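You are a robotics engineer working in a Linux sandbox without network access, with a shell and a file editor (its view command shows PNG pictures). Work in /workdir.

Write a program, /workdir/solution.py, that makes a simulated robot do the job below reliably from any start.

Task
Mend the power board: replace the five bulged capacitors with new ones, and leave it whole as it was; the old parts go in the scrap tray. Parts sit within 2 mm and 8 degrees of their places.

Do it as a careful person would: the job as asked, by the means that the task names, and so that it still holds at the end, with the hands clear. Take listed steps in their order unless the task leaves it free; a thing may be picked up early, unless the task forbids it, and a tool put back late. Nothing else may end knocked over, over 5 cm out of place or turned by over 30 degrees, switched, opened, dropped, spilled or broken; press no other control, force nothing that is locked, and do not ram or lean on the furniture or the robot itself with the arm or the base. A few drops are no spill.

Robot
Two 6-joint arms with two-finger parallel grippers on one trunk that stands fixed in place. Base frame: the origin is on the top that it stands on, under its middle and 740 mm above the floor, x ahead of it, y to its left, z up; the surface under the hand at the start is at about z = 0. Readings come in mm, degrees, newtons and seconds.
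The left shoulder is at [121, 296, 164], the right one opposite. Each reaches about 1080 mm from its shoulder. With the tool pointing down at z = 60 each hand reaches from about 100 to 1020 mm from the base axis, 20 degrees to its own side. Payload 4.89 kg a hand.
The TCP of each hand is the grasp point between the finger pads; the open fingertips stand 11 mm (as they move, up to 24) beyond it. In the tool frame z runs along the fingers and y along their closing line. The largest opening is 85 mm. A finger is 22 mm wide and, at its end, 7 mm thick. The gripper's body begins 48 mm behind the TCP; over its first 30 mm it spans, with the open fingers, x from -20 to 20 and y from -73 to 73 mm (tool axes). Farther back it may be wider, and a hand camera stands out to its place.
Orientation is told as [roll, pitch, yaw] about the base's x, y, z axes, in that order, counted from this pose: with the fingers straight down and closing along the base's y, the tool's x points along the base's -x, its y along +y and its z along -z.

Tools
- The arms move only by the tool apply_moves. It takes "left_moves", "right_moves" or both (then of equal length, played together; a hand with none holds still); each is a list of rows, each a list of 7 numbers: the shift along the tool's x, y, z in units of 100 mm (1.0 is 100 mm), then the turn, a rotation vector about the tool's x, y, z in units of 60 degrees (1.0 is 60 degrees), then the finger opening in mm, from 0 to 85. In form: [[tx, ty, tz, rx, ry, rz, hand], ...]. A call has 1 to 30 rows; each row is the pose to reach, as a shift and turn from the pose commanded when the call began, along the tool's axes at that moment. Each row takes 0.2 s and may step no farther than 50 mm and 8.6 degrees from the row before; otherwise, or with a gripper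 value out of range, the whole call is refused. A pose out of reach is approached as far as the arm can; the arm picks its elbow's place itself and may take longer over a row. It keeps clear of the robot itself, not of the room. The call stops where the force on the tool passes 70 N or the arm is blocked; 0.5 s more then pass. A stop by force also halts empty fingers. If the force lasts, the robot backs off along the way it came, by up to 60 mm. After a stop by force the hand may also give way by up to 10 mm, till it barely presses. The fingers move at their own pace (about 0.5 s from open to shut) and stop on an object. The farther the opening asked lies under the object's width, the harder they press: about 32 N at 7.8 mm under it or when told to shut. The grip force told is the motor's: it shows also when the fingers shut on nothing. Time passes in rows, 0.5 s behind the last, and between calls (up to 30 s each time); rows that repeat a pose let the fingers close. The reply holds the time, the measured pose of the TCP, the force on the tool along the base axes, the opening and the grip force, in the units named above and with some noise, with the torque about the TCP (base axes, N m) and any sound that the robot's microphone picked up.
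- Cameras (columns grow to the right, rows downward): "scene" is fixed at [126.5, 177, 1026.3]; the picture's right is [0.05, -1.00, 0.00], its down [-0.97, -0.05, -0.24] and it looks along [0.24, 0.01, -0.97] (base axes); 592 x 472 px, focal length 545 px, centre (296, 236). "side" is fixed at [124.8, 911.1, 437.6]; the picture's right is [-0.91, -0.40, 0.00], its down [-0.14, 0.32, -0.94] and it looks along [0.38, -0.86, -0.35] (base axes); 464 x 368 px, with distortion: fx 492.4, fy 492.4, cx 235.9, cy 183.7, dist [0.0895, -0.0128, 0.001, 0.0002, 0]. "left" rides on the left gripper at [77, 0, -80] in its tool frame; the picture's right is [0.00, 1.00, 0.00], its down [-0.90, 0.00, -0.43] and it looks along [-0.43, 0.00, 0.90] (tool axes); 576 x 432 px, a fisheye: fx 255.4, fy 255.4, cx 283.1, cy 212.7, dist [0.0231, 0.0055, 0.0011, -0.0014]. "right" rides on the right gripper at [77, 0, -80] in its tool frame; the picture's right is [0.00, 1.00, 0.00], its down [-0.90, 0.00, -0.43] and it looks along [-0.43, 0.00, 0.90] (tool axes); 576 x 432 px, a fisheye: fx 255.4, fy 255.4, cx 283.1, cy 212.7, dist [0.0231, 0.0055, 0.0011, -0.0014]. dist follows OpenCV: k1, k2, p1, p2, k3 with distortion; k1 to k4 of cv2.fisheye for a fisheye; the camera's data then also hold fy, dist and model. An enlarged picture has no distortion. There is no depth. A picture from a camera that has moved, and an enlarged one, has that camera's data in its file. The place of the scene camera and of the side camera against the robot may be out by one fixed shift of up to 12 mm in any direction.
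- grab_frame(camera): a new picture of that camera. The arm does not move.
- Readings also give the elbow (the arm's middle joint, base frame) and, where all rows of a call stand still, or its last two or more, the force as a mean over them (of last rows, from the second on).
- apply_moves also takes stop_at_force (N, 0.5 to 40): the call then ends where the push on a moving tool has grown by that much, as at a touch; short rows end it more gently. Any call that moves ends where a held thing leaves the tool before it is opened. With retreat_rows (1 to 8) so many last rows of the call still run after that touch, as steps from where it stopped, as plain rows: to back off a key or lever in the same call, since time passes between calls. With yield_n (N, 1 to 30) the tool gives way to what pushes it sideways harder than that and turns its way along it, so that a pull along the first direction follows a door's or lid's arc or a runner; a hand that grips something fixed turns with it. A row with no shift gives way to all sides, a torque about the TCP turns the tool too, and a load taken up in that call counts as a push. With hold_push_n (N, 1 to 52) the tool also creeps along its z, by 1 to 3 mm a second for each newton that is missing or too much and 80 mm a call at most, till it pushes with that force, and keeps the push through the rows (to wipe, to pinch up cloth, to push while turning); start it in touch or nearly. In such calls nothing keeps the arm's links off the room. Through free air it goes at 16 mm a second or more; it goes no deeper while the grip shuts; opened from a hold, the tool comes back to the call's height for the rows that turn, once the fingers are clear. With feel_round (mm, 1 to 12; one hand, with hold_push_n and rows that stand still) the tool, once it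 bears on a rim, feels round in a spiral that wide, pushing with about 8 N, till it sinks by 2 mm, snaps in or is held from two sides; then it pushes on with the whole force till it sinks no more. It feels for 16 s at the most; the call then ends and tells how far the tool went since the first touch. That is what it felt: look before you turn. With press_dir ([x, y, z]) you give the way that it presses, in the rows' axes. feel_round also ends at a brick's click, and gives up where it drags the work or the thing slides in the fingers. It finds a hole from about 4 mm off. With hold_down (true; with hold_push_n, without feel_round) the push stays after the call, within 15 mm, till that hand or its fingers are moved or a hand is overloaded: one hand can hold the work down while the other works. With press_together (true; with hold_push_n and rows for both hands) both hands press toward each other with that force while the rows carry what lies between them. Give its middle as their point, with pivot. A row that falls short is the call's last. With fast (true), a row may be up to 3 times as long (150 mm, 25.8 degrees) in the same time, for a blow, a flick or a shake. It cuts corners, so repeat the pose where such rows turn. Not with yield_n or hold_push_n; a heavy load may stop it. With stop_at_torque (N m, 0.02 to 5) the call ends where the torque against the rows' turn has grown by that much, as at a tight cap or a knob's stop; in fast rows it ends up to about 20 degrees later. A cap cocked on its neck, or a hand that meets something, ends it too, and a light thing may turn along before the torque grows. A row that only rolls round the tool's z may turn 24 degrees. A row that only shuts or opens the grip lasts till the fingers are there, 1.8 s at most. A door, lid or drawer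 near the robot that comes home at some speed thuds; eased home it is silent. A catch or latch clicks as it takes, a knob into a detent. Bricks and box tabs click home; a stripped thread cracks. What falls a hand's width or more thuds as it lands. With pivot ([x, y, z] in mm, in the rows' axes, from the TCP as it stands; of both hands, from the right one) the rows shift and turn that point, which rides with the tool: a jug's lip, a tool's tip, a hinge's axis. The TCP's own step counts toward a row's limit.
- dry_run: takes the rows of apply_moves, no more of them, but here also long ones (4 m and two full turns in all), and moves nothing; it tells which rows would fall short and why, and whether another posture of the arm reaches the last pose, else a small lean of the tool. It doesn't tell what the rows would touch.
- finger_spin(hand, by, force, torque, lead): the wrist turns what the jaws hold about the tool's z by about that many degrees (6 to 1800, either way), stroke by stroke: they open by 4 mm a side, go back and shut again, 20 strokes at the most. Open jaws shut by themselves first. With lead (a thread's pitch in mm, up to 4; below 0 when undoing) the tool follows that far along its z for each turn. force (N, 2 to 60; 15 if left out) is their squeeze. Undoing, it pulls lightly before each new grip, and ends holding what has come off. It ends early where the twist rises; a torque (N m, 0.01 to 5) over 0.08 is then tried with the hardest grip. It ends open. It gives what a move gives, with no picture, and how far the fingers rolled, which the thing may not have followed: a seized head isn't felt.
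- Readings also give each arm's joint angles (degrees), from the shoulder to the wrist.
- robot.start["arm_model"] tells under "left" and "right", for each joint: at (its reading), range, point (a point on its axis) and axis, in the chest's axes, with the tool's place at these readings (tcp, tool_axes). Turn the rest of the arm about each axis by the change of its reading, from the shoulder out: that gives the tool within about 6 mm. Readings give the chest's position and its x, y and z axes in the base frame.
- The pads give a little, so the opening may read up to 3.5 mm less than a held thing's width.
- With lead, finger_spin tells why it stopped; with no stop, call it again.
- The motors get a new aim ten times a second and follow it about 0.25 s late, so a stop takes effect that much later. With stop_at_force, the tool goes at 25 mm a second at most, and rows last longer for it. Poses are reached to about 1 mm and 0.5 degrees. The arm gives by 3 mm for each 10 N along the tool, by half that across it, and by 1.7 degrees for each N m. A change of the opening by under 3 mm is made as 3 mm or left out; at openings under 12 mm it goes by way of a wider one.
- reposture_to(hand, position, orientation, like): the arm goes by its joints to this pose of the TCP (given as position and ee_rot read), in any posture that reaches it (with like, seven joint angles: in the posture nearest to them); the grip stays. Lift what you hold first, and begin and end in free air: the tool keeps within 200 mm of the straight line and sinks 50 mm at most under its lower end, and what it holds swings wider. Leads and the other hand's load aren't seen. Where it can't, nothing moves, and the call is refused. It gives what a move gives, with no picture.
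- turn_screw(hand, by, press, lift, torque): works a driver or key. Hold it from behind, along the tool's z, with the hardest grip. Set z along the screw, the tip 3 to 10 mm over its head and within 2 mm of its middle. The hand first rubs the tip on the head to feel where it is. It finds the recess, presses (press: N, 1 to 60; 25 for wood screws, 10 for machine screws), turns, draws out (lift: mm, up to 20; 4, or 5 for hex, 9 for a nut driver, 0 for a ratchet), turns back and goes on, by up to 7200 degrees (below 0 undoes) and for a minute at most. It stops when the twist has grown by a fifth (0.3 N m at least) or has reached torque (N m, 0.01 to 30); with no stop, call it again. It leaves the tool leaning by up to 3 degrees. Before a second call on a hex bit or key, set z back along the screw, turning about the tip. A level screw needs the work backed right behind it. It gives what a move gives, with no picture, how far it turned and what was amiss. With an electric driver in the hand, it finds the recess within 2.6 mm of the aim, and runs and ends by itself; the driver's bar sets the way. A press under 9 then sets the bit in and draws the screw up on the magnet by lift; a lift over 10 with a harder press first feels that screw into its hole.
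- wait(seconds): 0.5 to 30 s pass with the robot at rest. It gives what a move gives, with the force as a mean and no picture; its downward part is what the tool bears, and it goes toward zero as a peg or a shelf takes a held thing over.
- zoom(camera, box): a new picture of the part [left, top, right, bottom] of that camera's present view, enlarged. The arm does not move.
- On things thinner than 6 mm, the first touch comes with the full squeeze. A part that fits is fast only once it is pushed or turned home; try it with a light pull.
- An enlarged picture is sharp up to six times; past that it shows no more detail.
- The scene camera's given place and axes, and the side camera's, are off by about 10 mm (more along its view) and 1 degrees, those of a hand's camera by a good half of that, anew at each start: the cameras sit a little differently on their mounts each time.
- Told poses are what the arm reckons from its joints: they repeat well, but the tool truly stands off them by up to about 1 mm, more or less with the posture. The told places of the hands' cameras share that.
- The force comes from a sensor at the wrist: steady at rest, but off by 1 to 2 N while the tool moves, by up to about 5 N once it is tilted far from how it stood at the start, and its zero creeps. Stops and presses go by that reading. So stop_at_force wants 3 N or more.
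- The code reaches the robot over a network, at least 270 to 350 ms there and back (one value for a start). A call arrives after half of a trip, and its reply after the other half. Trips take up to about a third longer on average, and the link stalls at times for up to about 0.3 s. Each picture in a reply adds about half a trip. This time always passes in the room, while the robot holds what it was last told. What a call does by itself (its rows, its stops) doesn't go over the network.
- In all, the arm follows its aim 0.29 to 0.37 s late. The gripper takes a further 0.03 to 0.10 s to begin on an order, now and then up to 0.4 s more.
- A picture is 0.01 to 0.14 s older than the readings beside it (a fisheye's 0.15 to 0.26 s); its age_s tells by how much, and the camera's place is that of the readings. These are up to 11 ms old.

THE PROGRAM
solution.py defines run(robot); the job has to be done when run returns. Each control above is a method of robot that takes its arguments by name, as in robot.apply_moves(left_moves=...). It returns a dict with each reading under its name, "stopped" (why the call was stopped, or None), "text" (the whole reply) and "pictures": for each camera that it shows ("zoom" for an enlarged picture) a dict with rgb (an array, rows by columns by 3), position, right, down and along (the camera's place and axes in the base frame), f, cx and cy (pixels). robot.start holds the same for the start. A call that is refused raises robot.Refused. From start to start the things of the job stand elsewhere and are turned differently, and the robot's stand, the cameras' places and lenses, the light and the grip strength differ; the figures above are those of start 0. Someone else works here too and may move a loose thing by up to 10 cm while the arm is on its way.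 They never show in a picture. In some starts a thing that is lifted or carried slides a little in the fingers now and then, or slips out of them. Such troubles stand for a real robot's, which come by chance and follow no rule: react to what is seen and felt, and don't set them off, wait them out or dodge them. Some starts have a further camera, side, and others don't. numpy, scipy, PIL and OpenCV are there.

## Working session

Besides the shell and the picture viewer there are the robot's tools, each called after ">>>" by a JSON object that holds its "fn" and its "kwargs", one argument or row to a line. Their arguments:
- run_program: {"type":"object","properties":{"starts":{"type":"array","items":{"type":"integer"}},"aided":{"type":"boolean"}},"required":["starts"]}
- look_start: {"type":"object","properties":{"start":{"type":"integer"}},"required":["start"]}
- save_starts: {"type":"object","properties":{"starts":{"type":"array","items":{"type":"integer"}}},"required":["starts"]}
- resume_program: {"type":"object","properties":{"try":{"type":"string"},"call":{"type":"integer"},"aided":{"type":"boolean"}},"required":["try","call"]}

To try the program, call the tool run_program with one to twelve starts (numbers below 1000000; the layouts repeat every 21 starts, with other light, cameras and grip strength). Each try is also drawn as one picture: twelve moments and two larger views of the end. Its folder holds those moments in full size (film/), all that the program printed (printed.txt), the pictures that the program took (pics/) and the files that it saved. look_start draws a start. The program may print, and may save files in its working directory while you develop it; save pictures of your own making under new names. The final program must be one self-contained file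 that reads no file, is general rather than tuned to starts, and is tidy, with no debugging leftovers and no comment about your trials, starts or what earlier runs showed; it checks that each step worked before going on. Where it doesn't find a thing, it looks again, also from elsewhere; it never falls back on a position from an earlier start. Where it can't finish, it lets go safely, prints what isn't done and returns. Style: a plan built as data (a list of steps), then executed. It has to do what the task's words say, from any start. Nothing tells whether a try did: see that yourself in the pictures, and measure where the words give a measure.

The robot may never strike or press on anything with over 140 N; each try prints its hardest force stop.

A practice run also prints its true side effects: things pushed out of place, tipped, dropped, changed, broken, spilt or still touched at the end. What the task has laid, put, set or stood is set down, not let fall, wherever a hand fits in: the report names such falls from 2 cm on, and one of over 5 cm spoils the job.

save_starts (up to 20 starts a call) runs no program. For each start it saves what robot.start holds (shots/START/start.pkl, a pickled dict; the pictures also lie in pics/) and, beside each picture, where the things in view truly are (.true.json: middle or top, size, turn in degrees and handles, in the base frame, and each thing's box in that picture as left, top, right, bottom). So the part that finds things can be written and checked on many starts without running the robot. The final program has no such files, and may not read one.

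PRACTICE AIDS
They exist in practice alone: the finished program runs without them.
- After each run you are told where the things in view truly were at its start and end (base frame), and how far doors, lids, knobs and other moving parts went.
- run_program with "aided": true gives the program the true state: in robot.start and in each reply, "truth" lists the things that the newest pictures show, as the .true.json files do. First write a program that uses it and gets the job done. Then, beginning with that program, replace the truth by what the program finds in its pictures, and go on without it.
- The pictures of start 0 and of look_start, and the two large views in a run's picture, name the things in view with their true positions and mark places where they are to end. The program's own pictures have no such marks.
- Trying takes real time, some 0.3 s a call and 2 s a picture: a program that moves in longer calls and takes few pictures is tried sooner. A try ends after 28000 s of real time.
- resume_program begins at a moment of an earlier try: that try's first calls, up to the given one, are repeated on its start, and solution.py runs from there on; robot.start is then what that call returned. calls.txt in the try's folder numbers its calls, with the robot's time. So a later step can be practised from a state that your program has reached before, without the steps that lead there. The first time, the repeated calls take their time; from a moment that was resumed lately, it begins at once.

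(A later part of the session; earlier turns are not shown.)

```bash
cd /workdir && cat src/e_parts.py src/f_bench.py
```

```text
# ---------------------------------------------------------------- finding capacitors

STRIPE_HALF_ANGLE, LID_INSET, CHAMFERS = 24.7, 3.0, ((0.7, 1.15), (1.15, 1.15))
ON_STRIPE = abs(wrap(np.arange(0, 360, 5))) < STRIPE_HALF_ANGLE


def silhouette(size, eye, count):
    """The outline seen from an eye (or each of many) in the part's frame, as points of a unit cylinder.

    It comes in four runs: both sides, the top rim and the bottom rim."""
    facing = bearing(eye)[..., None]
    wide = np.degrees(np.arccos(np.minimum(size.radius / norm(eye[..., :2], axis=-1, keepdims=True), 1)))
    share = np.linspace(-1, 1, 2 * count + 1)[1::2]
    runs = [heading(facing + side * wide) + UP * (0.76 * share[:, None] + 0.12) for side in (-1, 1)]
    for end in (1, -1):
        open_to_view = end * eye[..., 2:] > size.length / 2
        runs.append(heading(facing + np.where(open_to_view, 180 + share * (180 - wide), share * wide)) + end * UP)
    return np.concatenate(runs, -2)


def edges(part, view, count=24):
    """Points on the sleeve's edges that the view should show, the way along each and off it; in the part's frame."""
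    radius, half = part.size.radius, part.size.length / 2
    eye = carry(inv(part.at), view.position)
    sides, *rims = np.split(silhouette(part.size, eye, count), (2 * count, 3 * count))
    sparse = int(np.clip(0.8 * norm(eye) / norm(eye[:2]), 1, 6))      # foreshortened lines get fewer points
    runs = [] if view.of_grip else [(sides[::sparse] * (radius, radius, half), UP, sides[::sparse])]
    for rim, (inward, down) in zip(rims, CHAMFERS):
        corners = rim * (radius, radius, half - down), rim * (radius - inward, radius - inward, half)
        across = np.cross(np.cross(UP, rim), corners[0] - eye)
        outer = abs(dot(across, corners[0])) > abs(dot(across, corners[1]))
        runs.append((np.where(outer[:, None], *corners), np.cross(UP, rim), rim))
    if between(eye - half * UP, UP) < 76:
        ring = heading(np.linspace(0, 360, 2 * count, endpoint=False))
        runs.append((ring * (radius - LID_INSET) + (half - 0.15) * UP, np.cross(UP, ring), -ring))
    for side in heading(np.array([-STRIPE_HALF_ANGLE, STRIPE_HALF_ANGLE])):
        if between((eye - radius * side)[:2], side[:2]) < 65:
            runs.append((radius * side + sides[:count:sparse] * half * UP, UP, X - side * side[0]))
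        if between(eye - half * UP, UP) < 60:
            runs.append((np.linspace(radius - 2.3, radius - 1, 4)[:, None] * side + half * UP, side, X - side * side[0]))
    points, along, away = np.concatenate([np.broadcast_arrays(*run) for run in runs], 1)
    across = unit(np.cross(along, points - eye))
    return points, along, across * np.where(dot(across, away) < 0, -1, 1)[:, None]


def seek_edges(part, view, reach):
    """For the part's edges: points, directions across, the nearest such edge in the picture, and its strength."""
    points, along, across = edges(part, view)
    offsets = np.arange(-reach - 0.7, reach + 0.75, 0.1)
    lines = [carry(part.at, (points + k * along)[:, None] + offsets[:, None] * across[:, None]) for k in (0, -0.6, 0.6)]
    shades = np.array([view.sample(line, view.shades) for line in lines])
    sleeve = view.sample(lines[0], view.colours[part.colour])
    steps = shades[:, :, 8:-4] - shades[:, :, 4:-8]
    contrast = norm(steps.mean(0), axis=-1)
    inner, offsets = contrast[:, 1:-1], offsets[7:-7]
    even = np.maximum(inner - norm(steps.std(0), axis=-1)[:, 1:-1], 0)
    peaks = ((inner >= contrast[:, :-2]) & (inner >= contrast[:, 2:])) * (1 + 0.8 * (sleeve[:, :-14] - sleeve[:, 14:]))
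    best = np.argmax(peaks * np.sqrt(np.minimum(even, 0.6)) * np.exp(-0.7 * (offsets / reach) ** 2), 1)
    rows = np.arange(len(points))
    shift = offsets[best] + 0.1 * np.clip(vertex(*(contrast[rows, best + k] for k in range(3))), -1, 1)
    seen = carry(part.at, points + shift[:, None] * across)
    strength = np.minimum(peaks * ramp(even, 0.08, 0.12), 1)[rows, best] * view.shows(seen)
    return points, across @ part.at[:3, :3].T, seen, strength


def fit_edges(part, views, reaches, about=None, doubt=(9, 9, 9, 30, 30, 30)):
    """The part moved till its edges lie on those in the pictures, scored by the share of them that do.

    The doubt tells how far it may be off along and about the axes of a pose. Each of several views may also
    be off a little by itself, as the arm is."""
    about = part.at if about is None else about
    firmness = np.power([*doubt] + [0.4 if len(views) > 1 else 0.001] * 3 * len(views), -2.0)
    found = np.zeros(len(firmness))

    def placed(x):
        return about @ twist(x) @ inv(about) @ part.at

    def measure(k, reach):
        poses = pose(found[6:].reshape(-1, 3)[k]) @ placed(found[:6] + 0.01 * np.eye(7, 6))
        points, across, seen, strength = seek_edges(replace(part, at=poses[6]), views[k], reach)
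        misses = dot(carry(poses, points) - seen, across)
        return misses[6], np.hstack([(misses[:6] - misses[6]).T / 0.01, np.kron(np.eye(len(views))[k], across)]), strength

    for reach in reaches:
        misses, slopes, strength = map(np.concatenate, zip(*[measure(k, reach) for k in range(len(views))]))
        step = 0 * found
        for _ in range(4):
            pull = slopes.T * strength / (1 + ((misses + slopes @ step) / (0.3 * reach)) ** 2) / 0.5 ** 2
            step = -np.linalg.solve(pull @ slopes + np.diag(firmness), pull @ misses + firmness * found)
        found = found + step
    return replace(part, at=placed(found[:6]), score=np.mean([measure(k, 0.4 if len(views) > 1 else 0.2)[2].mean() for k in range(len(views))]))


def skin(part, views, radius, height, normal):
    """Round each circle on the part: how much of it is in view, looks like sleeve, and looks white."""
    ring = heading(np.arange(0, 360, 5))[:, None]
    points = carry(part.at, ring * np.reshape(radius, (-1, 1)) + UP * np.reshape(height, (-1, 1)))
    normals = (ring * normal[0] + UP * normal[1]) @ part.at[:3, :3].T
    totals = 0
    for view in views:
        facing = np.maximum(dot(normals, unit(view.position - points)) - 0.1, 0) * view.shows(points)
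        shades = [view.sample(points, view.colours[colour]) for colour in (part.colour, "white")]
        totals = totals + np.mean([facing, facing * shades[0], facing * shades[1]], -1)
    return totals / len(views)


def sleeve_skin(part, views):
    radius, half = part.size.radius, part.size.length / 2
    return (skin(part, views, radius, np.linspace(-0.7, 0.85, 9) * half, (1, 0))
            + 0.5 * skin(part, views, radius - np.array([1.2, 2.0]), half, (0, 1)))


def turn_to_stripe(part, views):
    _, sleeve, white = sleeve_skin(part, views)
    return replace(part, at=part.at @ turn(UP, 5 * ndimage.uniform_filter1d(white - sleeve, 9, mode="wrap").argmax()))


def pin_gleam(part, views):
    """How clearly two bright pins stand at the part's foot, whichever way it is rolled."""
    ring = heading(np.arange(0, 360, 6))[:, None] * PIN_SPAN / 2
    pins = carry(part.at, ring - UP * (part.size.length / 2 + np.linspace(0.8, PIN_LENGTH - 0.7, 6))[:, None])
    gleam = 0
    for view in views:
        aside = 1.4 * unit(np.cross(part.axis, pins - view.position))
        middle, *beside = (view.sample(pins + k * aside, view.shades).min(-1) for k in (0, -1, 1))
        gleam = gleam + ramp(middle - np.maximum(*beside), 0.25, 0.3).mean(1)
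    return (gleam + np.roll(gleam, len(ring) // 2)).max() / 2 / len(views)


def rated(part, views):
    """The fitted part, its score (0 to about 1) now also telling how well its colours, lid and pins match."""
    radius, half, sharp = part.size.radius, part.size.length / 2, part.score
    side, sleeve, white = sleeve_skin(part, views)
    coloured = np.where(ON_STRIPE, white, sleeve + 0.4 * white).sum() / (side.sum() + 1e-6)
    lid, sleeve_on_lid, _ = skin(part, views, np.linspace(0.2, 0.65, 4) * radius, half, (0, 1)).mean(1)
    foot, sleeve_on_foot, _ = skin(part, views, np.linspace(0.2, 0.65, 4) * radius, -half, (0, -1)).mean(1)
    wrong_end = min(1, 3 * sleeve_on_lid) + min(1, 2 * (foot - sleeve_on_foot))
    DBG[:] = sharp, coloured, sleeve_on_lid, foot - sleeve_on_foot, pin_gleam(part, views)
    return replace(part, score=sharp * np.sqrt(coloured) - 0.25 * wrong_end + 0.2 * min(pin_gleam(part, views), 0.5))
DBG = np.zeros(5)


def refine(part, views):
    """The best fit near a rough pose, with either end as the top."""
    fits = []
    for flip in (0, 180):
        trial = turn_to_stripe(replace(part, at=part.at @ turn(X, flip)), views)
        trial = turn_to_stripe(fit_edges(trial, views, (4, 3, 2, 1.5)), views)
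        fits.append(rated(fit_edges(trial, views, (1.5, 1, 0.6)), views))
    return max(fits, key=lambda fit: fit.score)


def rough_score(poses, size, views, sleeves):
    """A quick, forgiving measure of how well a part at each pose explains the pictures."""
    total, extent = 0, np.array([size.radius, size.radius, size.length / 2])
    for view, sleeve in zip(views, sleeves):
        eye = carry(inv(poses), [view.position])[:, 0]
        outline = silhouette(size, eye, 5)
        without_lid = silhouette(size, np.minimum(eye, (np.inf, np.inf, 0)), 5)
        flank = heading(bearing(eye)[:, None] + np.tile((-50, -25, 0, 25, 50), 4)) + UP * np.repeat(
            (-0.85, -0.3, 0.3, 0.85), 5)[:, None]
        inside = carry(poses, np.concatenate([without_lid * (extent - (1.5, 1.5, 3)), flank * extent], 1))
        within, beyond = carry(poses, outline * (extent - 1.5)), carry(poses, outline * (extent + 1.2))
        contrast = norm(view.sample(within, view.shades) - view.sample(beyond, view.shades), axis=-1)
        total = (total + (view.sample(inside, sleeve) + 0.7 * view.sample(inside, view.colours["white"])).mean(1)
                 + (0.8 * ramp(contrast, 0.25, 0.4) - view.sample(beyond, sleeve)).mean(1))
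    return total


def distinct(poses, count):
    chosen = []
    for at in poses:
        if all(norm(place_of(at - other)) > 4 or abs(at[:3, 2] @ other[:3, 2]) < 0.96 for other in chosen):
            chosen.append(at)
    return chosen[:count]


def follow(part, view, about, doubt):
    """A part that has hardly moved, fitted to one more picture."""
    part = fit_edges(part, [view], (3, 2, 1.5), about, np.multiply(doubt, (1, 1, 1, 0.3, 0.3, 0.3)))
    rolled = turn_to_stripe(part, [view])
    _, sleeve, white = (np.sum(shade[ON_STRIPE]) for shade in sleeve_skin(rolled, [view]))
    return fit_edges(rolled if white > 2 * sleeve + 1 else part, [view], (1.5, 1, 0.6, 0.5), about, doubt)


def find_in_grip(part, view, tool):
    """The held part as the picture shows it: as it was gripped, or slid and swivelled between the pads."""
    about = frame(part.centre, part.axis, tool[:3, 1] + 1e-3 * tool[:3, 0])
    unmoved = follow(part, view, about, (0.7, 1, 0.7, 0.3, 1, 4))
    x, z, swivel = combinations(range(-12, 13, 3), range(-12, 13, 2), range(-24, 25, 6))
    poses = about @ pose(np.stack([x, 0 * x, z], -1)) @ turn(Y, swivel) @ inv(about) @ unmoved.at
    likely = rough_score(poses, part.size, [view], [view.colours[part.colour]]) - norm([x, z, swivel / 2], axis=0) / 100
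    fits = [follow(replace(part, at=at), view, about, (3, 0.5, 3, 0.3, 8, 4)) for at in poses[np.argsort(-likely)[:6]]]
    fits.append(follow(unmoved, view, about, (3, 0.5, 3, 0.3, 8, 4)))
    slid = max(fits, key=lambda fit: fit.score)
    DBG[:2] = unmoved.score, slid.score
    return slid if slid.score > unmoved.score + 0.08 else unmoved


def find_parts(views, old, around, reach, known):
    """The capacitors of one kind, other than the known ones, that the views show within reach of a place."""
    parts, random = [], np.random.default_rng(0)
    sleeves = [view.colours["old" if old else "new"].copy() for view in views]
    for part, (view, sleeve) in product(known, zip(views, sleeves)):
        view.blot(sleeve, part.hull())
    space = np.array([patch(-reach, reach, -reach, reach, z, 3) for z in range(10, 46, 3)]) + around * (1, 1, 0)
    untried = 1 - space[..., 2] / 200

    def common(maps):
        return untried * np.min([view.sample(space, blurred(shade, 5 * view.scale(around)))
                                 for view, shade in zip(views, maps)], 0)

    for _ in range(8):
        filled = common(sleeves)
        if filled.max() < 0.22:
            break
        off = norm((space - space.reshape(-1, 3)[filled.argmax()])[..., :2], axis=-1)
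        solid = (off < 24) * common([sleeve + view.colours["white"] for view, sleeve in zip(views, sleeves)]) ** 4
        centres = random.choice(space.reshape(-1, 3), 1800, p=solid.ravel() / solid.sum())
        leanings = np.resize([(1, 1, 1), (1, 1, 0), (1, 1, 1), (1, 1, 0), (1, 1, 20)], centres.shape)
        seeds = frame(centres, random.normal(size=centres.shape) * leanings, (0.3, 0.5, 0.8))
        fits = []
        for size in (LARGE, SMALL):
            poses, _ = climb(lambda T: rough_score(T, size, views, sleeves), seeds, (2, 2, 2, 10, 10, 0), 9, 16, 20)
            fits += [refine(Part(size, old, at), views) for at in distinct(poses, 3)]
        best = max(fits, key=lambda fit: fit.score)
        LOG.append((filled.max(), sorted([(round(float(f.score), 2), f.size.name[0]) for f in fits])[::-1]))
        if best.score > 0.6 and distance([solid for part in parts + known for solid in part.solids()], best.centre) > 7:
            parts.append(best)
            for view, sleeve in zip(views, sleeves):
                view.blot(sleeve, best.hull())
        else:
            untried = untried * (off > 14)
    return parts
LOG = []


# ---------------------------------------------------------------- the bench: what stands where

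def cheapest(cost, count):
    order = np.argsort(cost)[:count]
    return order[np.isfinite(cost[order])]


class Bench:
    """What is known of the things on the table, and the looks that find it out."""

    def __init__(self, robot):
        self.robot, self.arm, self.idle_arm = robot, Arm(robot, "right"), Arm(robot, "left")
        self.hub = np.array([330.0, 60.0, 0.0])      # the middle of the arm's working area
        self.board = self.tray = self.leaflet = None
        self.holders, self.loose = [], []
        self.is_old = {socket: True for socket in SOCKETS}      # the sockets that hold a part
        self.fixed = {"robot": [Cylinder(pose(self.idle_arm.base * (1, 1, 0)), 85, 0, 230),
                                Cylinder(pose(), 70, 0, 140), Cylinder(pose((-85, 0, 0)), 35, 0, 900)]}
        self.cloth = []

    def seat(self, socket, old=False):
        """The part as it sits in the socket."""
        return Part(socket.size, old, self.board @ flat(socket.x, socket.y, socket.stripe, PCB_TOP + socket.size.length / 2))

    def seated(self):
        return [] if self.board is None else [self.seat(socket, old) for socket, old in self.is_old.items()]

    @staticmethod
    def bodies(parts, but):
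        return [solid for part in parts if not but or norm(part.centre - but.centre) > 8 for solid in part.solids()]

    def hard(self, but=None):
        return [solid for solids in self.fixed.values() for solid in solids] + self.bodies(self.seated(), but)

    def solids(self, but=None):
        return self.hard(but) + self.bodies(self.loose, but) + self.cloth

    def way_to(self, end):
        return self.arm.route(end, self.solids(), self.hub)

    def travel(self, way):
        if way and (self.arm.play(way + way[-1:]) or norm(place_of(self.arm.at - way[-1])) > 5):
            raise Trouble("the arm was held up on its way")

    def look(self, target, radius, far, side=0.0, slant=0.0, yaw=None):
        """A picture of a ball round the target, from about this far, this side and this slant off the vertical."""
        arm = self.arm
        sides, slants, farther, spin, up, aside = combinations(
            side + np.arange(0, 360, 30), (0.1, 15, 28, 40), (1, 1.25), range(0, 360, 30), (12, 20, 28), (-20, 0, 20))
        outward = turn(heading(sides + 90), slants)[:, :3, 2]
        poses = (frame(target + outward * (far * farther)[:, None], -outward, X)
                 @ turn(UP, spin) @ turn(Y, aside) @ turn(X, -up) @ inv(arm.mount))
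        wide = min(np.degrees(np.arctan(radius / far)), 30)
        cost = (between(outward, turn(heading(side + 90), slant)[:3, 2]) + arm.effort(poses) + 30 * (farther - 1)
                + between(poses[:, :3, 2], -UP) / 6 + abs(aside) / 10
                + np.maximum(np.hypot(up, aside) + wide - 45, 0) + np.maximum(wide - up - 6, 0) / 2)
        if yaw is not None:
            cost += abs(wrap(bearing(-poses[:, :3, 0]) - yaw)) / 2
        poses = poses[cheapest(np.where(arm.reaches(poses), cost, np.inf), 3000)]
        for first in range(0, len(poses), 150):
            batch = poses[first:first + 150]
            for end in batch[arm.room(batch, self.solids()) > 15][:3]:
                way = self.way_to(end)
                if way and arm.allows(way):
                    self.travel(way)
                    return arm.snap(target, radius) if radius < far else arm.snap()
        raise OutOfReach("no place to look from")

    def make_room(self):
        """Raises both hands over everything, and swings the idle arm back beside the trunk."""
        for arm in (self.arm, self.idle_arm):
            arm.play(arm.line(arm.aim, pose((*arm.aim[:2, 3], 380), TOOL_DOWN)))
        idle, stops = self.idle_arm, [self.idle_arm.aim]
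        for swing in np.linspace(idle.side * idle.joints(idle.aim)[0], 164, 10):
            x, y, _ = idle.base + 330 * heading(swing) + idle.side * idle.offset * heading(swing + 90)
            stops.append(flat(x, y, swing, 380) @ pose(axes=TOOL_DOWN))
        idle.play([T for a, b in zip(stops, stops[1:]) for T in idle.line(a, b)])
        _, centres, radii = idle.solve(idle.at)
        self.fixed["idle arm"] = [Cylinder(pose(centre), r, -r, r) for centre, r in zip(centres, radii)]

    def overviews(self):
        """Wide pictures of the table, from its middle first and then from round about."""
        for shift in ((0, 0, 0), (-20, 270, 0), (-20, -270, 0), (-170, 100, 0), (150, 450, 0), (150, -450, 0)):
            yield self.look(self.hub + shift, 600, 450)

    def find_board(self):
        """Finds the board and the leaflet, and learns from the board's marks how the camera sits on the hand."""
        for view in self.overviews():
            poses, scores = locate(view, BOARD_LOOK, pose(view.position * (1, 1, 0)), 400)
            if scores[0] > 0.5:
                break
        else:
            raise Trouble("the board is not in sight")
        self.place_board(poses[0])
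        self.note_surroundings(view)
        middle = carry(self.board, (0, 0, PCB_TOP))
        views = [self.look(middle, 135, 240, *stance) for stance in ((90, 28, -90), (180, 28, -30), (0, 15, 0), (-90, 28, 90))]
        board, self.arm.mount_error = adjust(views, self.board, self.arm.mount_error, 1.0)
        self.place_board(board)
        view.at = view.told @ twist(self.arm.mount_error)
        self.note_surroundings(view)

    def place_board(self, at):
        self.board, self.fixed["board"] = at, [Box(at, *corners) for corners in BOARD_BOXES]

    def note_surroundings(self, view):
        poses, scores = locate(view, LEAFLET_LOOK, self.board, 400)
        if scores[0] > 0.6:
            half = np.array([LEAFLET_WIDTH, LEAFLET_LENGTH]) / 2
            self.leaflet = poses[0] @ LEAFLET_FACE
            self.fixed["leaflet"] = [Box(self.leaflet, (*-half, -120), (*half, 0))]
        poses, _ = locate(view, MAT_LOOK, self.board, 120, 40)
        self.fixed["mat"] = [slab(poses[0], MAT, MAT_TOP)]
        self.note_tray(view, self.board, 400)

    def note_tray(self, view, around, reach):
        poses, scores = locate(view, TRAY_LOOK, around, reach)
        if scores[0] > 0.6:
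            self.tray, (x, y) = poses[0], np.array(TRAY) / 2 - 2
            self.fixed["tray"] = [slab(self.tray, TRAY, TRAY_FLOOR)] + [
                slab(self.tray @ pose(side * middle), size, TRAY_RIM)
                for side in (-1, 1) for middle, size in ((x * X, (4, TRAY[1])), (y * Y, (TRAY[0], 4)))]
        return scores[0] > 0.6

    def blobs(self, view, shade, height, least, most):
        """The middles of the patches of a map, seen on a level plane, whose area is between these bounds."""
        points = grid(-330, 330, -330, 330, height, 2) + view.position * (1, 1, 0)
        labels, count = ndimage.label(ndimage.binary_closing(view.sample(points, shade) > 0.5, iterations=2))
        patches = (points[labels == k + 1] for k in range(count))
        return [cells.mean(0) for cells in patches if least < 4 * len(cells) < most]

    def find_holders(self):
        """Finds the holders, and the cloth, on the transformer's side of the board."""
        view = self.look(carry(self.board, (-260, 0, 0)), 600, 330)
        points = carry(self.board, grid(-700, 500, -400, 400, 10, 4))
        cloth = ndimage.binary_opening(view.sample(points, view.colours["yellow"]) > 0.5, iterations=2)
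        cloth &= distance(self.fixed["board"], points + 10 * UP) > 19
        self.cloth = [Heap(points, cloth, 20), Heap(points, ndimage.binary_erosion(cloth, iterations=3), 50)]
        view, self.holders = self.arm.snap(carry(self.board, (-220, 0, 0)), 135), []
        for spot in self.blobs(view, view.colours["dark"], HOLDER_TOP, 400, 2400):
            if self.fixed["mat"][0].distance(spot) < HOLDER_TOP:
                poses, scores = locate(view, HOLDER_LOOK, pose((*spot[:2], self.board[2, 3]), self.board[:3, :3]), 12, 45)
                if scores[0] > 0.65 and distance(self.fixed["board"], spot) > 5:
                    self.holders.append(poses[0])
        self.fixed["holders"] = [slab(at, (HOLDER_SIDE,) * 2, HOLDER_TOP) for at in self.holders]
        DEBUG("holders", carry(inv(self.board), place_of(np.array(self.holders)))[:, :2].round(1))
        if not self.holders:
            raise Trouble("no holder is in sight")

    def inspect(self, spot, old):
        """Looks at a place from three sides, and notes the loose parts there."""
        first = bearing(place_of(self.arm.at @ self.arm.mount) - spot)
        views = [self.look(spot, 75, 190, first + side, 28) for side in (0, 120, 240)]
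        known = [part for part in self.seated() if part.old == old]
        found = [part.moved(pose(UP * np.clip(-distance(self.hard(), part.lowest), 0, 2)))
                 for part in find_parts(views, old, spot, 51, known)]
        self.loose = found + [part for part in self.loose if part.old != old or (
            norm((part.centre - spot)[:2]) > 40 and all(norm(part.centre - new.centre) > 18 for new in found))]

    def unexplained(self, view, old):
        """The places where a wide picture shows sleeves of one kind that belong to no known part."""
        shade = view.colours["old" if old else "new"].copy()
        for part in self.seated() + self.loose:
            view.blot(shade, part.centre + 1.25 * (part.hull() - part.centre))
        if "leaflet" in self.fixed:
            view.blot(shade, carry(self.leaflet, patch(-210, 210, -125, 155, 0, 140)))
        return self.blobs(view, shade, 15, 120, 6000)

    def find_loose(self, old, count):
        """Searches the table till it knows this many loose parts of one kind."""
        def missing():
            return sum(part.old == old for part in self.loose) < count

        views = self.overviews()
        while missing():
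            view, tried = next(views, None), []
            if view is None:
                return
            while missing():
                spots = [spot for spot in self.unexplained(view, old) if all(norm(spot - other) > 20 for other in tried)]
                if not tried: DEBUG("spots", np.round(spots))
                if not spots:
                    break
                tried.append(min(spots, key=lambda spot: norm(spot - place_of(self.arm.at))))
                with suppress(OutOfReach):
                    self.inspect(tried[-1], old)
```

```bash
cd /workdir && cat src/g_job.py w/dev.py
```

```text
# ---------------------------------------------------------------- grasps

# How far the hand may lean near the table: away from its camera (above 0) and toward it (below 0).
LEAN_AWAY, LEAN_TOWARD = 55.0, -35.0
FROM_ABOVE = pose(axes=TOOL_DOWN)


def side_grasps(part):
    """Tool poses that grip the can across, with their lean against its axis and the length that the pads touch."""
    half, tip = part.size.length / 2, fingertip(2 * part.size.radius)
    leans = (-90, -70, -55, -45, LEAN_TOWARD, -20, 0, 20, 35, 45, LEAN_AWAY, 70, 90)
    end, roll, lean, bite, margin = combinations((0, 180), range(0, 360, 10), leans, (4, 6, 8, 11), (0.3, 0.55, 0.85))
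    across, along = PAD_HALF_WIDTH * abs(heading(lean)[:, :2]).T
    tips = np.stack([np.where(lean < 0, -1, 1) * (across - bite), 0 * lean, along + (margin - 1) * half], -1)
    local = turn(UP, roll) @ pose(tips) @ turn(Y, lean) @ FROM_ABOVE @ pose(-tip * UP)
    axis = carry(inv(local), np.arange(0.5 - half, half)[:, None] * UP)
    touch = np.sum((abs(axis[..., 0]) < PAD_HALF_WIDTH) & (axis[..., 2] < tip), 1)
    level = frame(part.centre, part.axis, np.cross(UP, part.axis) + 1e-6 * part.at[:3, 1])
    return level @ turn(Y, end) @ local, lean + end, np.minimum(touch, 2.5 * bite)


def end_grasps(part):
    """Tool poses that grip a lying part from lid to pins."""
    tip = fingertip(part.size.length + PIN_LENGTH)
    flip, lean, bite, shift = combinations((0, 180), range(-30, 31, 15), (4, 7), (-4, 0, 4))
    level = frame(part.centre - part.axis * PIN_LENGTH / 2, part.axis, np.cross(UP, part.axis) + 1e-6 * part.at[:3, 1])
    return (frame(place_of(level), level[:3, 0], part.axis) @ turn(Y, lean) @ turn(UP, flip)
            @ pose(np.stack([shift, 0 * shift, bite - tip], -1)))


def fitting_grasps(part):
    """Tool poses that grip the part from its top, with its stripe toward the camera, and a cost for each."""
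    depth, roll = combinations((20, 17, 14), (0, -12, 12, -24, 24))
    height = part.size.length / 2 - depth + fingertip(2 * part.size.radius)
    return part.at @ turn(UP, 180 + roll) @ pose(height[:, None] * UP) @ FROM_ABOVE, (20 - depth) / 1.5 + abs(roll) / 4


def backed_off(T, by):
    """The pose moved upward in the plane of the finger pads."""
    y = T[..., :3, 1]
    return pose(by * unit(UP - y * y[..., 2:])) @ T


def raised(T, by):
    return pose(by * UP) @ T


def shortfall(values, wanted):
    return np.maximum(wanted - values, 0)


# ---------------------------------------------------------------- the job

class Job(Bench):
    """The handling: each step works from what is known, so it can be tried again after trouble."""

    HOVER = 32.0

    def __init__(self, robot):
        super().__init__(robot)
        self.scrapped, self.failed_grasps = 0, []

    def grasp_options(self, part):
        """Rows of (cost, pose, width, opening) for taking the part, the best for what comes next first."""
        poses, lean, touch = side_grasps(part)
        cost = 1.2 * shortfall(touch, 20) + np.where(touch < 9, np.inf, 0)
        if part.old:
            cost += shortfall(abs(wrap(2 * lean) / 2), np.where(wrap(2 * lean) > 0, LEAN_AWAY, -LEAN_TOWARD)) / 2
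        else:
            cost += 25 + np.where((lean < LEAN_TOWARD) | (lean > LEAN_AWAY), 30, np.maximum(lean / 10, -lean / 5))
        kinds = [(poses, cost, 2 * part.size.radius)]
        if abs(part.tilt - 90) < 20:
            kinds.append((end_grasps(part), 65, part.size.length + PIN_LENGTH))
        if not part.old:
            kinds.append((*fitting_grasps(part), 2 * part.size.radius))
        hard, loose, cloth = ([solid for solid in solids if solid.distance(part.centre) < 70]
                              for solids in (self.hard(part), self.bodies(self.loose, part), self.cloth))
        options = []
        for (poses, cost, width), gap in product(kinds, (6.0, 2.5)):
            opening, slant = width + 2 * gap, between(poses[:, :3, 2], -UP)
            cost = cost + 6 - gap + slant / 20 + shortfall(35, slant) / 4 + 15 * abs(poses[:, 2, 1]) + self.arm.effort(poses) / 5
            for failed in self.failed_grasps:
                cost += 12 * (norm(untwist(inv(failed) @ poses), axis=1) < 15)
            keep = cheapest(np.where((slant < 60) & (abs(poses[:, 2, 1]) < 0.6) & self.arm.reaches(poses), cost, np.inf), 2500)
            poses, cost = poses[keep], cost[keep]
            room = np.minimum(Arm.finger_room(poses, opening, hard), Arm.finger_room(poses, width, hard))
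            nudge = np.minimum(*(Arm.finger_room(backed_off(poses, by), opening, loose) for by in (0, 8)))
            cost += (np.where((room < 0.8) | (nudge < -5), np.inf, 0) + 4 * shortfall(room, 3) + 6 * shortfall(nudge, 2.5)
                     + 2 * shortfall(Arm.finger_room(poses, opening, cloth), 3))
            keep = cheapest(cost, 700)
            poses, cost = poses[keep], cost[keep]
            if len(keep):
                room = self.arm.body_room(poses, opening, self.hard(part) + loose)
                cost += np.where(room < 1.5, np.inf, shortfall(room, 8))
                options += [(cost[k], poses[k], width, opening) for k in cheapest(cost, 40)]
        return sorted(options, key=lambda option: option[0])

    def take(self, parts):
        """Grips whichever of the parts is the easiest; each comes with an extra cost."""
        arm, refused = self.arm, []
        options = [(cost + extra, part, *rest) for part, extra in parts for cost, *rest in self.grasp_options(part)]
        for cost, part, grasp, width, opening in sorted(options, key=lambda option: option[0]):
            if all(norm(untwist(inv(other) @ grasp)) > 15 for other in refused):
                arm.opening = opening
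                way = self.way_to(backed_off(grasp, self.HOVER))
                if way and arm.allows(way + [grasp]):
                    break
                refused.append(grasp)
        else:
            raise OutOfReach("no part can be gripped where it lies")
        DEBUG("take", part, "cost", cost, "opening", opening, "slant", between(grasp[:3, 2], -UP), "lean", between(grasp[:3, 2], -part.axis), "roll", grasp[2, 1], "refused", len(refused))
        self.travel(way)
        self.loose = [other for other in self.loose if other is not part]
        seen = self.confirm(part)
        grasp = pose((seen.centre - part.centre) * (1, 1, 0)) @ grasp
        if arm.play(arm.line(arm.aim, backed_off(grasp, self.HOVER - 5)) + arm.line(backed_off(grasp, self.HOVER - 5), grasp, 5), stop_at_force=7):
            if norm(place_of(arm.at - grasp)) > 4:
                self.failed_grasps.append(grasp)
                raise Trouble("the fingers met something on their way down")
            arm.play([backed_off(arm.aim, 1)])
        arm.set_fingers(0)
        DEBUG("grip", arm.read("gripper_width"), width, arm.read("gripper_force"), arm.read("force"))
        if not width - 4 - PIN_LENGTH * (width > part.size.length) < arm.read("gripper_width") < width + 2:
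            self.failed_grasps.append(grasp)
            arm.set_fingers(opening)
            raise Trouble("the fingers did not close on the part")
        held = seen.moved(inv(arm.at))
        arm.held, arm.grip_width = held.moved(pose(-Y * held.centre[1] * (width < part.size.length))), width

    def confirm(self, part):
        """The part as a picture from here shows it, if it still is where it is thought to be."""
        seen = follow(part, self.arm.snap(part.centre, 42), pose(part.centre), (2, 2, 0.4, 1.5, 1.5, 4))
        DEBUG("confirm", seen, seen.centre - part.centre, between(seen.axis, part.axis))
        if seen.score < 0.6 or norm(seen.centre - part.centre) > 5 or between(seen.axis, part.axis) > 12:
            raise Trouble("a part is not where it was")
        return seen

    def measure_held(self):
        """Finds how the part sits in the fingers; tells whether it could be made out."""
        arm = self.arm
        view = arm.snap(arm.held.moved(arm.at).centre, 38)
        view.of_grip = True
        part = arm.held.moved(arm.at)
        held = find_in_grip(part, view, arm.at).moved(inv(arm.at))
        DEBUG("held", held, held.centre - arm.held.centre, between(held.axis, arm.held.axis), DBG[:2])
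        if held.score > 0.6:
            arm.held = held
        return held.score > 0.6

    def lift(self, by=HOVER):
        self.arm.play(self.arm.line(self.arm.aim, backed_off(self.arm.aim, by), 12))

    def set_down(self, places, cost, clear, shifts=((0, 0),)):
        """Puts the held part at the best of these poses, well clear of other things; returns it as it was let go."""
        arm, held = self.arm, self.arm.held
        poses, opening = places @ inv(held.at), arm.grip_width + 10
        hull = carry(poses, held.hull())
        hull[..., 2] = np.maximum(hull[..., 2], hull[..., 2].min(1, keepdims=True) + 12)
        solids = self.solids()
        space = np.minimum(distance(solids, hull).min(1) / 12, distance(self.bodies(self.loose, None), hull + 0 * UP, False).min(1) / clear)
        cost = cost + 30 * shortfall(space, 1) + arm.effort(poses) / 4 + norm(place_of(poses - arm.aim), axis=1) / 80
        keep = cheapest(np.where(arm.reaches(poses) & (space > 0.1), cost, np.inf), 1500)
        poses, cost = poses[keep], cost[keep]
        body, fingers = arm.body_room(poses, opening, solids), arm.finger_room(poses, opening, solids)
        cost += np.where((body < 2) | (fingers < 0.5), np.inf, 0) + 1.5 * shortfall(body, 10) + 2 * shortfall(fingers, 5)
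        for k in cheapest(cost, 12):
            way = self.way_to(raised(poses[k], 22))
            if way and arm.allows(way + [poses[k]]):
                break
        else:
            raise OutOfReach("there is no room to set the part down")
        DEBUG("set_down", held.moved(poses[k]), "cost", cost[k], "body", body[k], "fingers", fingers[k], "slant", between(poses[k][:3, 2], -UP))
        self.travel(way)
        self.measure_held()
        planned, now = held.moved(poses[k]), arm.held.moved(poses[k])
        righting = turn(np.cross(now.axis, planned.axis), between(now.axis, planned.axis))
        goal = pose(planned.centre) @ righting @ pose(-now.centre) @ poses[k]
        if min(arm.body_room(goal, opening, solids), arm.finger_room(goal, opening, solids)) < -1:
            raise Trouble("the part has shifted in the fingers")
        for shift in shifts:
            aim = pose(carry(frame(0 * UP, UP, goal[:3, 1]), (*shift, 0))) @ goal
            arm.play(arm.line(arm.aim, raised(aim, 9), 8))
            arm.play(arm.line(arm.aim, raised(aim, -1.5), 1.5), False, stop_at_force=4)
            DEBUG("down", place_of(arm.at - goal), arm.read("force"))
            if (arm.at - goal)[2, 3] < 2.7:
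                part, arm.held = arm.held.moved(arm.at), None
                arm.set_fingers(opening)
                self.lift()
                return part
        raise Trouble("the part met something on its way down")

    def lying_poses(self, spots, tilts):
        """Poses of the held part resting on the spots with the jaws level, and by how much each is not lying flat."""
        held = self.arm.held
        slants = np.arange(LEAN_TOWARD, LEAN_AWAY + 1, 1.0)
        off_flat = abs(between(carry(turn(Y, slants) @ FROM_ABOVE, [held.axis])[:, 0], UP) - 90)
        best = slants[np.argmin(off_flat + abs(slants) / 5)]
        index, yaw, share = combinations(range(len(spots)), range(0, 360, 30), tilts)
        turns = turn(UP, yaw) @ turn(Y, best * share) @ FROM_ABOVE @ pose(axes=held.at[:3, :3])
        lowest = carry(turns, replace(held, at=pose()).hull())[..., 2].min(1, keepdims=True)
        return pose(spots[index.astype(int)] - lowest * UP) @ turns, abs(between(turns[:, :3, 2], UP) - 90)

    def lay_in_tray(self):
        view = self.look(carry(self.tray, (0, 0, TRAY_FLOOR)), 600, 200)
        if not self.note_tray(view, self.tray, 130):
            if not any(self.note_tray(view, self.board, 500) for view in self.overviews()):
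                raise Trouble("the tray is not in sight")
            raise Trouble("the tray is not where it was")
        floor = carry(self.tray, grid(10 - TRAY[0] / 2, TRAY[0] / 2 - 10, 10 - TRAY[1] / 2, TRAY[1] / 2 - 10, 22, 2))
        covered = ndimage.binary_opening(view.sample(floor, view.colours["red"]) < 0.5, iterations=2)
        self.fixed["scrap"] = [Heap(floor, covered, TRAY_FLOOR + 2 * LARGE.radius)]
        DEBUG("tray", untwist(inv(self.board) @ self.tray), covered.sum() * 4)
        spots = patch(-36, 36, -60, 60, TRAY_FLOOR, 12)
        places, off_flat = self.lying_poses(carry(self.tray, spots), (1, 0.7, 0.35))
        self.set_down(places, off_flat / 2, 12)
        self.scrapped += 1

    def lay_aside(self):
        spots = carry(self.board, patch(-290, -150, -110, 90, MAT_TOP, 20))
        places, off_flat = self.lying_poses(spots, (1,))
        return self.set_down(places, off_flat, 30)

    def stand_on_holder(self):
        index, yaw = combinations(range(len(self.holders)), range(0, 360, 15))
        places = np.array(self.holders)[index.astype(int)] @ pose((HOLDER_TOP + self.arm.held.size.length / 2) * UP) @ turn(UP, yaw)
        return self.set_down(places, 0, 25, ((0, 0), (3, 0), (-3, 0), (0, 3), (0, -3), (6, 0), (-6, 0)))

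    def take_out(self, socket):
        """Pulls the old part out of the socket and lays it in the tray."""
        arm = self.arm
        if socket in self.is_old:
            if not arm.held:
                self.take([(self.seat(socket, True), 0)])
            if arm.play(arm.line(arm.aim, raised(arm.aim, 14), 3), False, stop_at_force=35):
                raise Trouble("the old part does not come out")
            DEBUG("pulled", arm.heard, arm.read("force"))
            del self.is_old[socket]
            self.lift(12)
        elif not arm.held:
            self.find_loose(True, 1)
            self.take([(part, 0) for part in self.loose if part.old])
            self.lift()
        self.lay_in_tray()

    def find_new_parts(self):
        self.find_loose(False, len(SOCKETS) - sum(not old for old in self.is_old.values()))

    def fit(self, socket):
        """Brings a new part into the grip from above, by way of a holder, and presses it into the socket."""
        arm = self.arm
        for _ in range(8):
            if not arm.held:
                self.find_new_parts()
                right = [part for part in self.loose if not part.old and part.size == socket.size]
                if not right:
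                    raise Trouble(f"no {socket.size.name} new part is in sight")
                blocking = [part for part in self.loose if part not in right and part.tilt > 10
                            and any(norm(part.centre - other.centre) < 50 for other in right)]
                self.take([(part, 0) for part in right] + [(part, 20) for part in blocking])
                self.lift()
            held = arm.held
            lean = np.degrees(np.arctan2(held.axis[0], -held.axis[2]))
            if held.size == socket.size and held.tilt > 168 and between(held.at[:3, 0], X) < 32:
                return self.press_in(socket)
            can_stand = abs(held.axis[1]) < 0.3 and LEAN_TOWARD - 5 < lean < LEAN_AWAY + 7
            self.loose.append(self.confirm(self.stand_on_holder() if can_stand else self.lay_aside()))
        raise Trouble("the part does not come to stand")

    def press_in(self, socket):
        arm, size = self.arm, socket.size
        self.travel(self.way_to(raised(self.seat(socket).at @ inv(arm.held.at), 2 * size.radius + 42)))
        print_at = self.seat(socket).at @ pose(-UP * size.length / 2)
        half = size.radius + 6
        view = arm.snap(place_of(print_at), half + 12)
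        middle, fit = match(view, print_at, footprint(size), (half, half), 6)
        DEBUG("socket", socket.name, middle - place_of(print_at), fit)
        if fit < 0.6:
            raise Trouble("the socket is not where it was, or not empty")
        seat = pose(middle - place_of(print_at)) @ self.seat(socket).at
        trim = np.zeros(3)
        for height in (22, 15, 11, 8):
            if height > 12 and not self.measure_held():
                raise Trouble("the part cannot be made out in the fingers")
            goal = seat @ inv(arm.held.at)
            aim = pose(trim) @ raised(goal, height)
            arm.play(arm.line(arm.aim, aim, 15) + [aim] * 2, False)
            DEBUG("hover", untwist(inv(raised(seat, height)) @ arm.at @ arm.held.at), arm.read("force"), trim)
            for _ in range(3 * (height == 22)):
                arm.play([aim], False)
                DEBUG("  settle", untwist(inv(raised(seat, height)) @ arm.at @ arm.held.at))
            trim -= 0.7 * place_of(arm.at - raised(goal, height))
        goal = pose(trim) @ goal
        arm.play(arm.line(arm.aim, raised(goal, -6), 1.0), False, stop_at_force=24)
        snapped = "snap" in arm.heard
        DEBUG("press", untwist(inv(seat) @ arm.at @ arm.held.at), arm.read("force"), arm.heard)
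        arm.play([raised(arm.aim, 0.3 * max(arm.read("force")[2] - 2, 0))] * 2, False)
        DEBUG("eased", untwist(inv(seat) @ arm.at @ arm.held.at), arm.read("force"), arm.heard)
        if not snapped:
            raise Trouble("the part did not snap in")
        arm.held, self.is_old[socket] = None, False
        arm.set_fingers(2 * size.radius + 8)
        self.lift()

    def recover(self):
        self.lift()

    def withdraw(self):
        self.travel(self.way_to(pose(self.hub + 250 * UP, TOOL_DOWN)))


PLAN = [
    ("make room", Job.make_room),
    ("find the board", Job.find_board),
    ("find the holders", Job.find_holders),
    ("find the new parts", Job.find_new_parts),
    *[(f"put the old {socket.name} in the tray", Job.take_out, socket) for socket in reversed(SOCKETS)],
    *[(f"fit a new {socket.name}", Job.fit, socket) for socket in SOCKETS],
    ("withdraw", Job.withdraw),
]


def run(robot):
    job = Job(robot)
    for name, step, *arguments in PLAN:
        for _ in range(4):
            try:
                DEBUG("STEP", name)
                step(job, *arguments)
                break
            except Trouble as trouble:
                print(f"{name}: {trouble}")
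                job.recover()
        else:
            print("Not done:", name)
            return


# ======== development only
import json, time as _time, builtins
np.set_printoptions(suppress=True, precision=2, linewidth=220)
_N=[0]; _J=[None]; _C=[0]; _LOGF=[None]; _OUT=[]
def _fmt(a):
    if isinstance(a,Part): return f"<{a.colour} {a.size.name} {a.centre.round(1)} tilt {a.tilt:.1f} hd {bearing(a.axis):.0f} sc {a.score:.2f}>"
    if isinstance(a,(float,np.floating)): return f"{a:.2f}"
    if isinstance(a,list) and a and isinstance(a[0],Part): return ' '.join(map(_fmt,a))
    return str(a).replace('\n','')
def DEBUG(*a):
    if _LOGF[0] is None: _LOGF[0]=open('log.txt','w')
    t=_J[0].arm.reply.get('clock',0) if _J[0] else 0
    builtins.print(f"[{t:5.0f} c{_C[0]} p{_N[0]-1}]",*map(_fmt,a),file=_LOGF[0],flush=True)
def print(*a): DEBUG('PRINT',*a); builtins.print(*a)
_snap=Arm.snap
def _snap2(self,target=None,radius=None):
    import sys
    v=_snap(self,target,radius); pic=v.picture; f=sys._getframe(1); name=f.f_code.co_name
    if name=='look': name=f.f_back.f_code.co_name
    d={k:(x.tolist() if isinstance(x,np.ndarray) else x) for k,x in pic.items() if k!='rgb'}
    d.update(tool=self.at,cal=self.mount_error,target=target,board=_J[0].board,held=self.held and [self.held.size.name,self.held.old,self.held.at],truth=_T[0])
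    p=f.f_locals.get('part') or (self.held and self.held.moved(self.at))
    if isinstance(p,Part): d['part']=[p.size.name,p.old,p.at]
    n=f'd{_N[0]:03d}_{name.strip("<>")}'; _N[0]+=1
    json.dump(d,open(n+'.json','w'),default=lambda o:o.tolist()); cv2.imwrite(n+'.png',pic['rgb'][...,::-1]); return v
Arm.snap=_snap2
_T=[None]
class _Rob:
    def __init__(s,r): s.r=r; s.start=r.start; s.Refused=r.Refused
    def __getattr__(s,n):
        def f(**k):
            _C[0]+=1; out=getattr(s.r,n)(**k)
            if out.get('pictures') and 'truth' in out: _T[0]=out['truth']
            if out.get('stopped'): DEBUG('  stopped:',out['stopped'][:90])
            for l in out['text'].splitlines():
                if 'heard' in l or (n=='dry_run' and 'short' in l): DEBUG('  ',l[:200])
            return out
        return f
_ji=Job.__init__
def _ji2(self,robot): _ji(self,robot); _J[0]=self
Job.__init__=_ji2
_fp=find_parts
def find_parts(*a):
    LOG.clear(); r=_fp(*a); DEBUG('found',r,[l[1][0] for l in LOG]); return r
_adj=adjust
def adjust(*a):
    r=_adj(*a); DEBUG('adjust',untwist(r[0]),r[1],[len(sight_marks(v,r[0],1)) for v in a[0]]); return r
_to=Job.take_out
def _to2(self,socket):
    if socket.name=='C5':
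        json.dump(dict(board=self.board,tray=self.tray,leaflet=self.leaflet,holders=self.holders,loose=[[p.size.name,p.old,p.at] for p in self.loose]),open('bench.json','w'),default=lambda o:o.tolist())
    return _to(self,socket)
PLAN=[tuple(_to2 if x is _to else x for x in p) for p in PLAN]
_run=run
def run(robot):
    t=_time.process_time()
    try: _run(_Rob(robot))
    finally: print('END clock',_J[0].arm.reply.get('clock'),'cpu',round(_time.process_time()-t),'calls',_C[0],'pics',_N[0])
```

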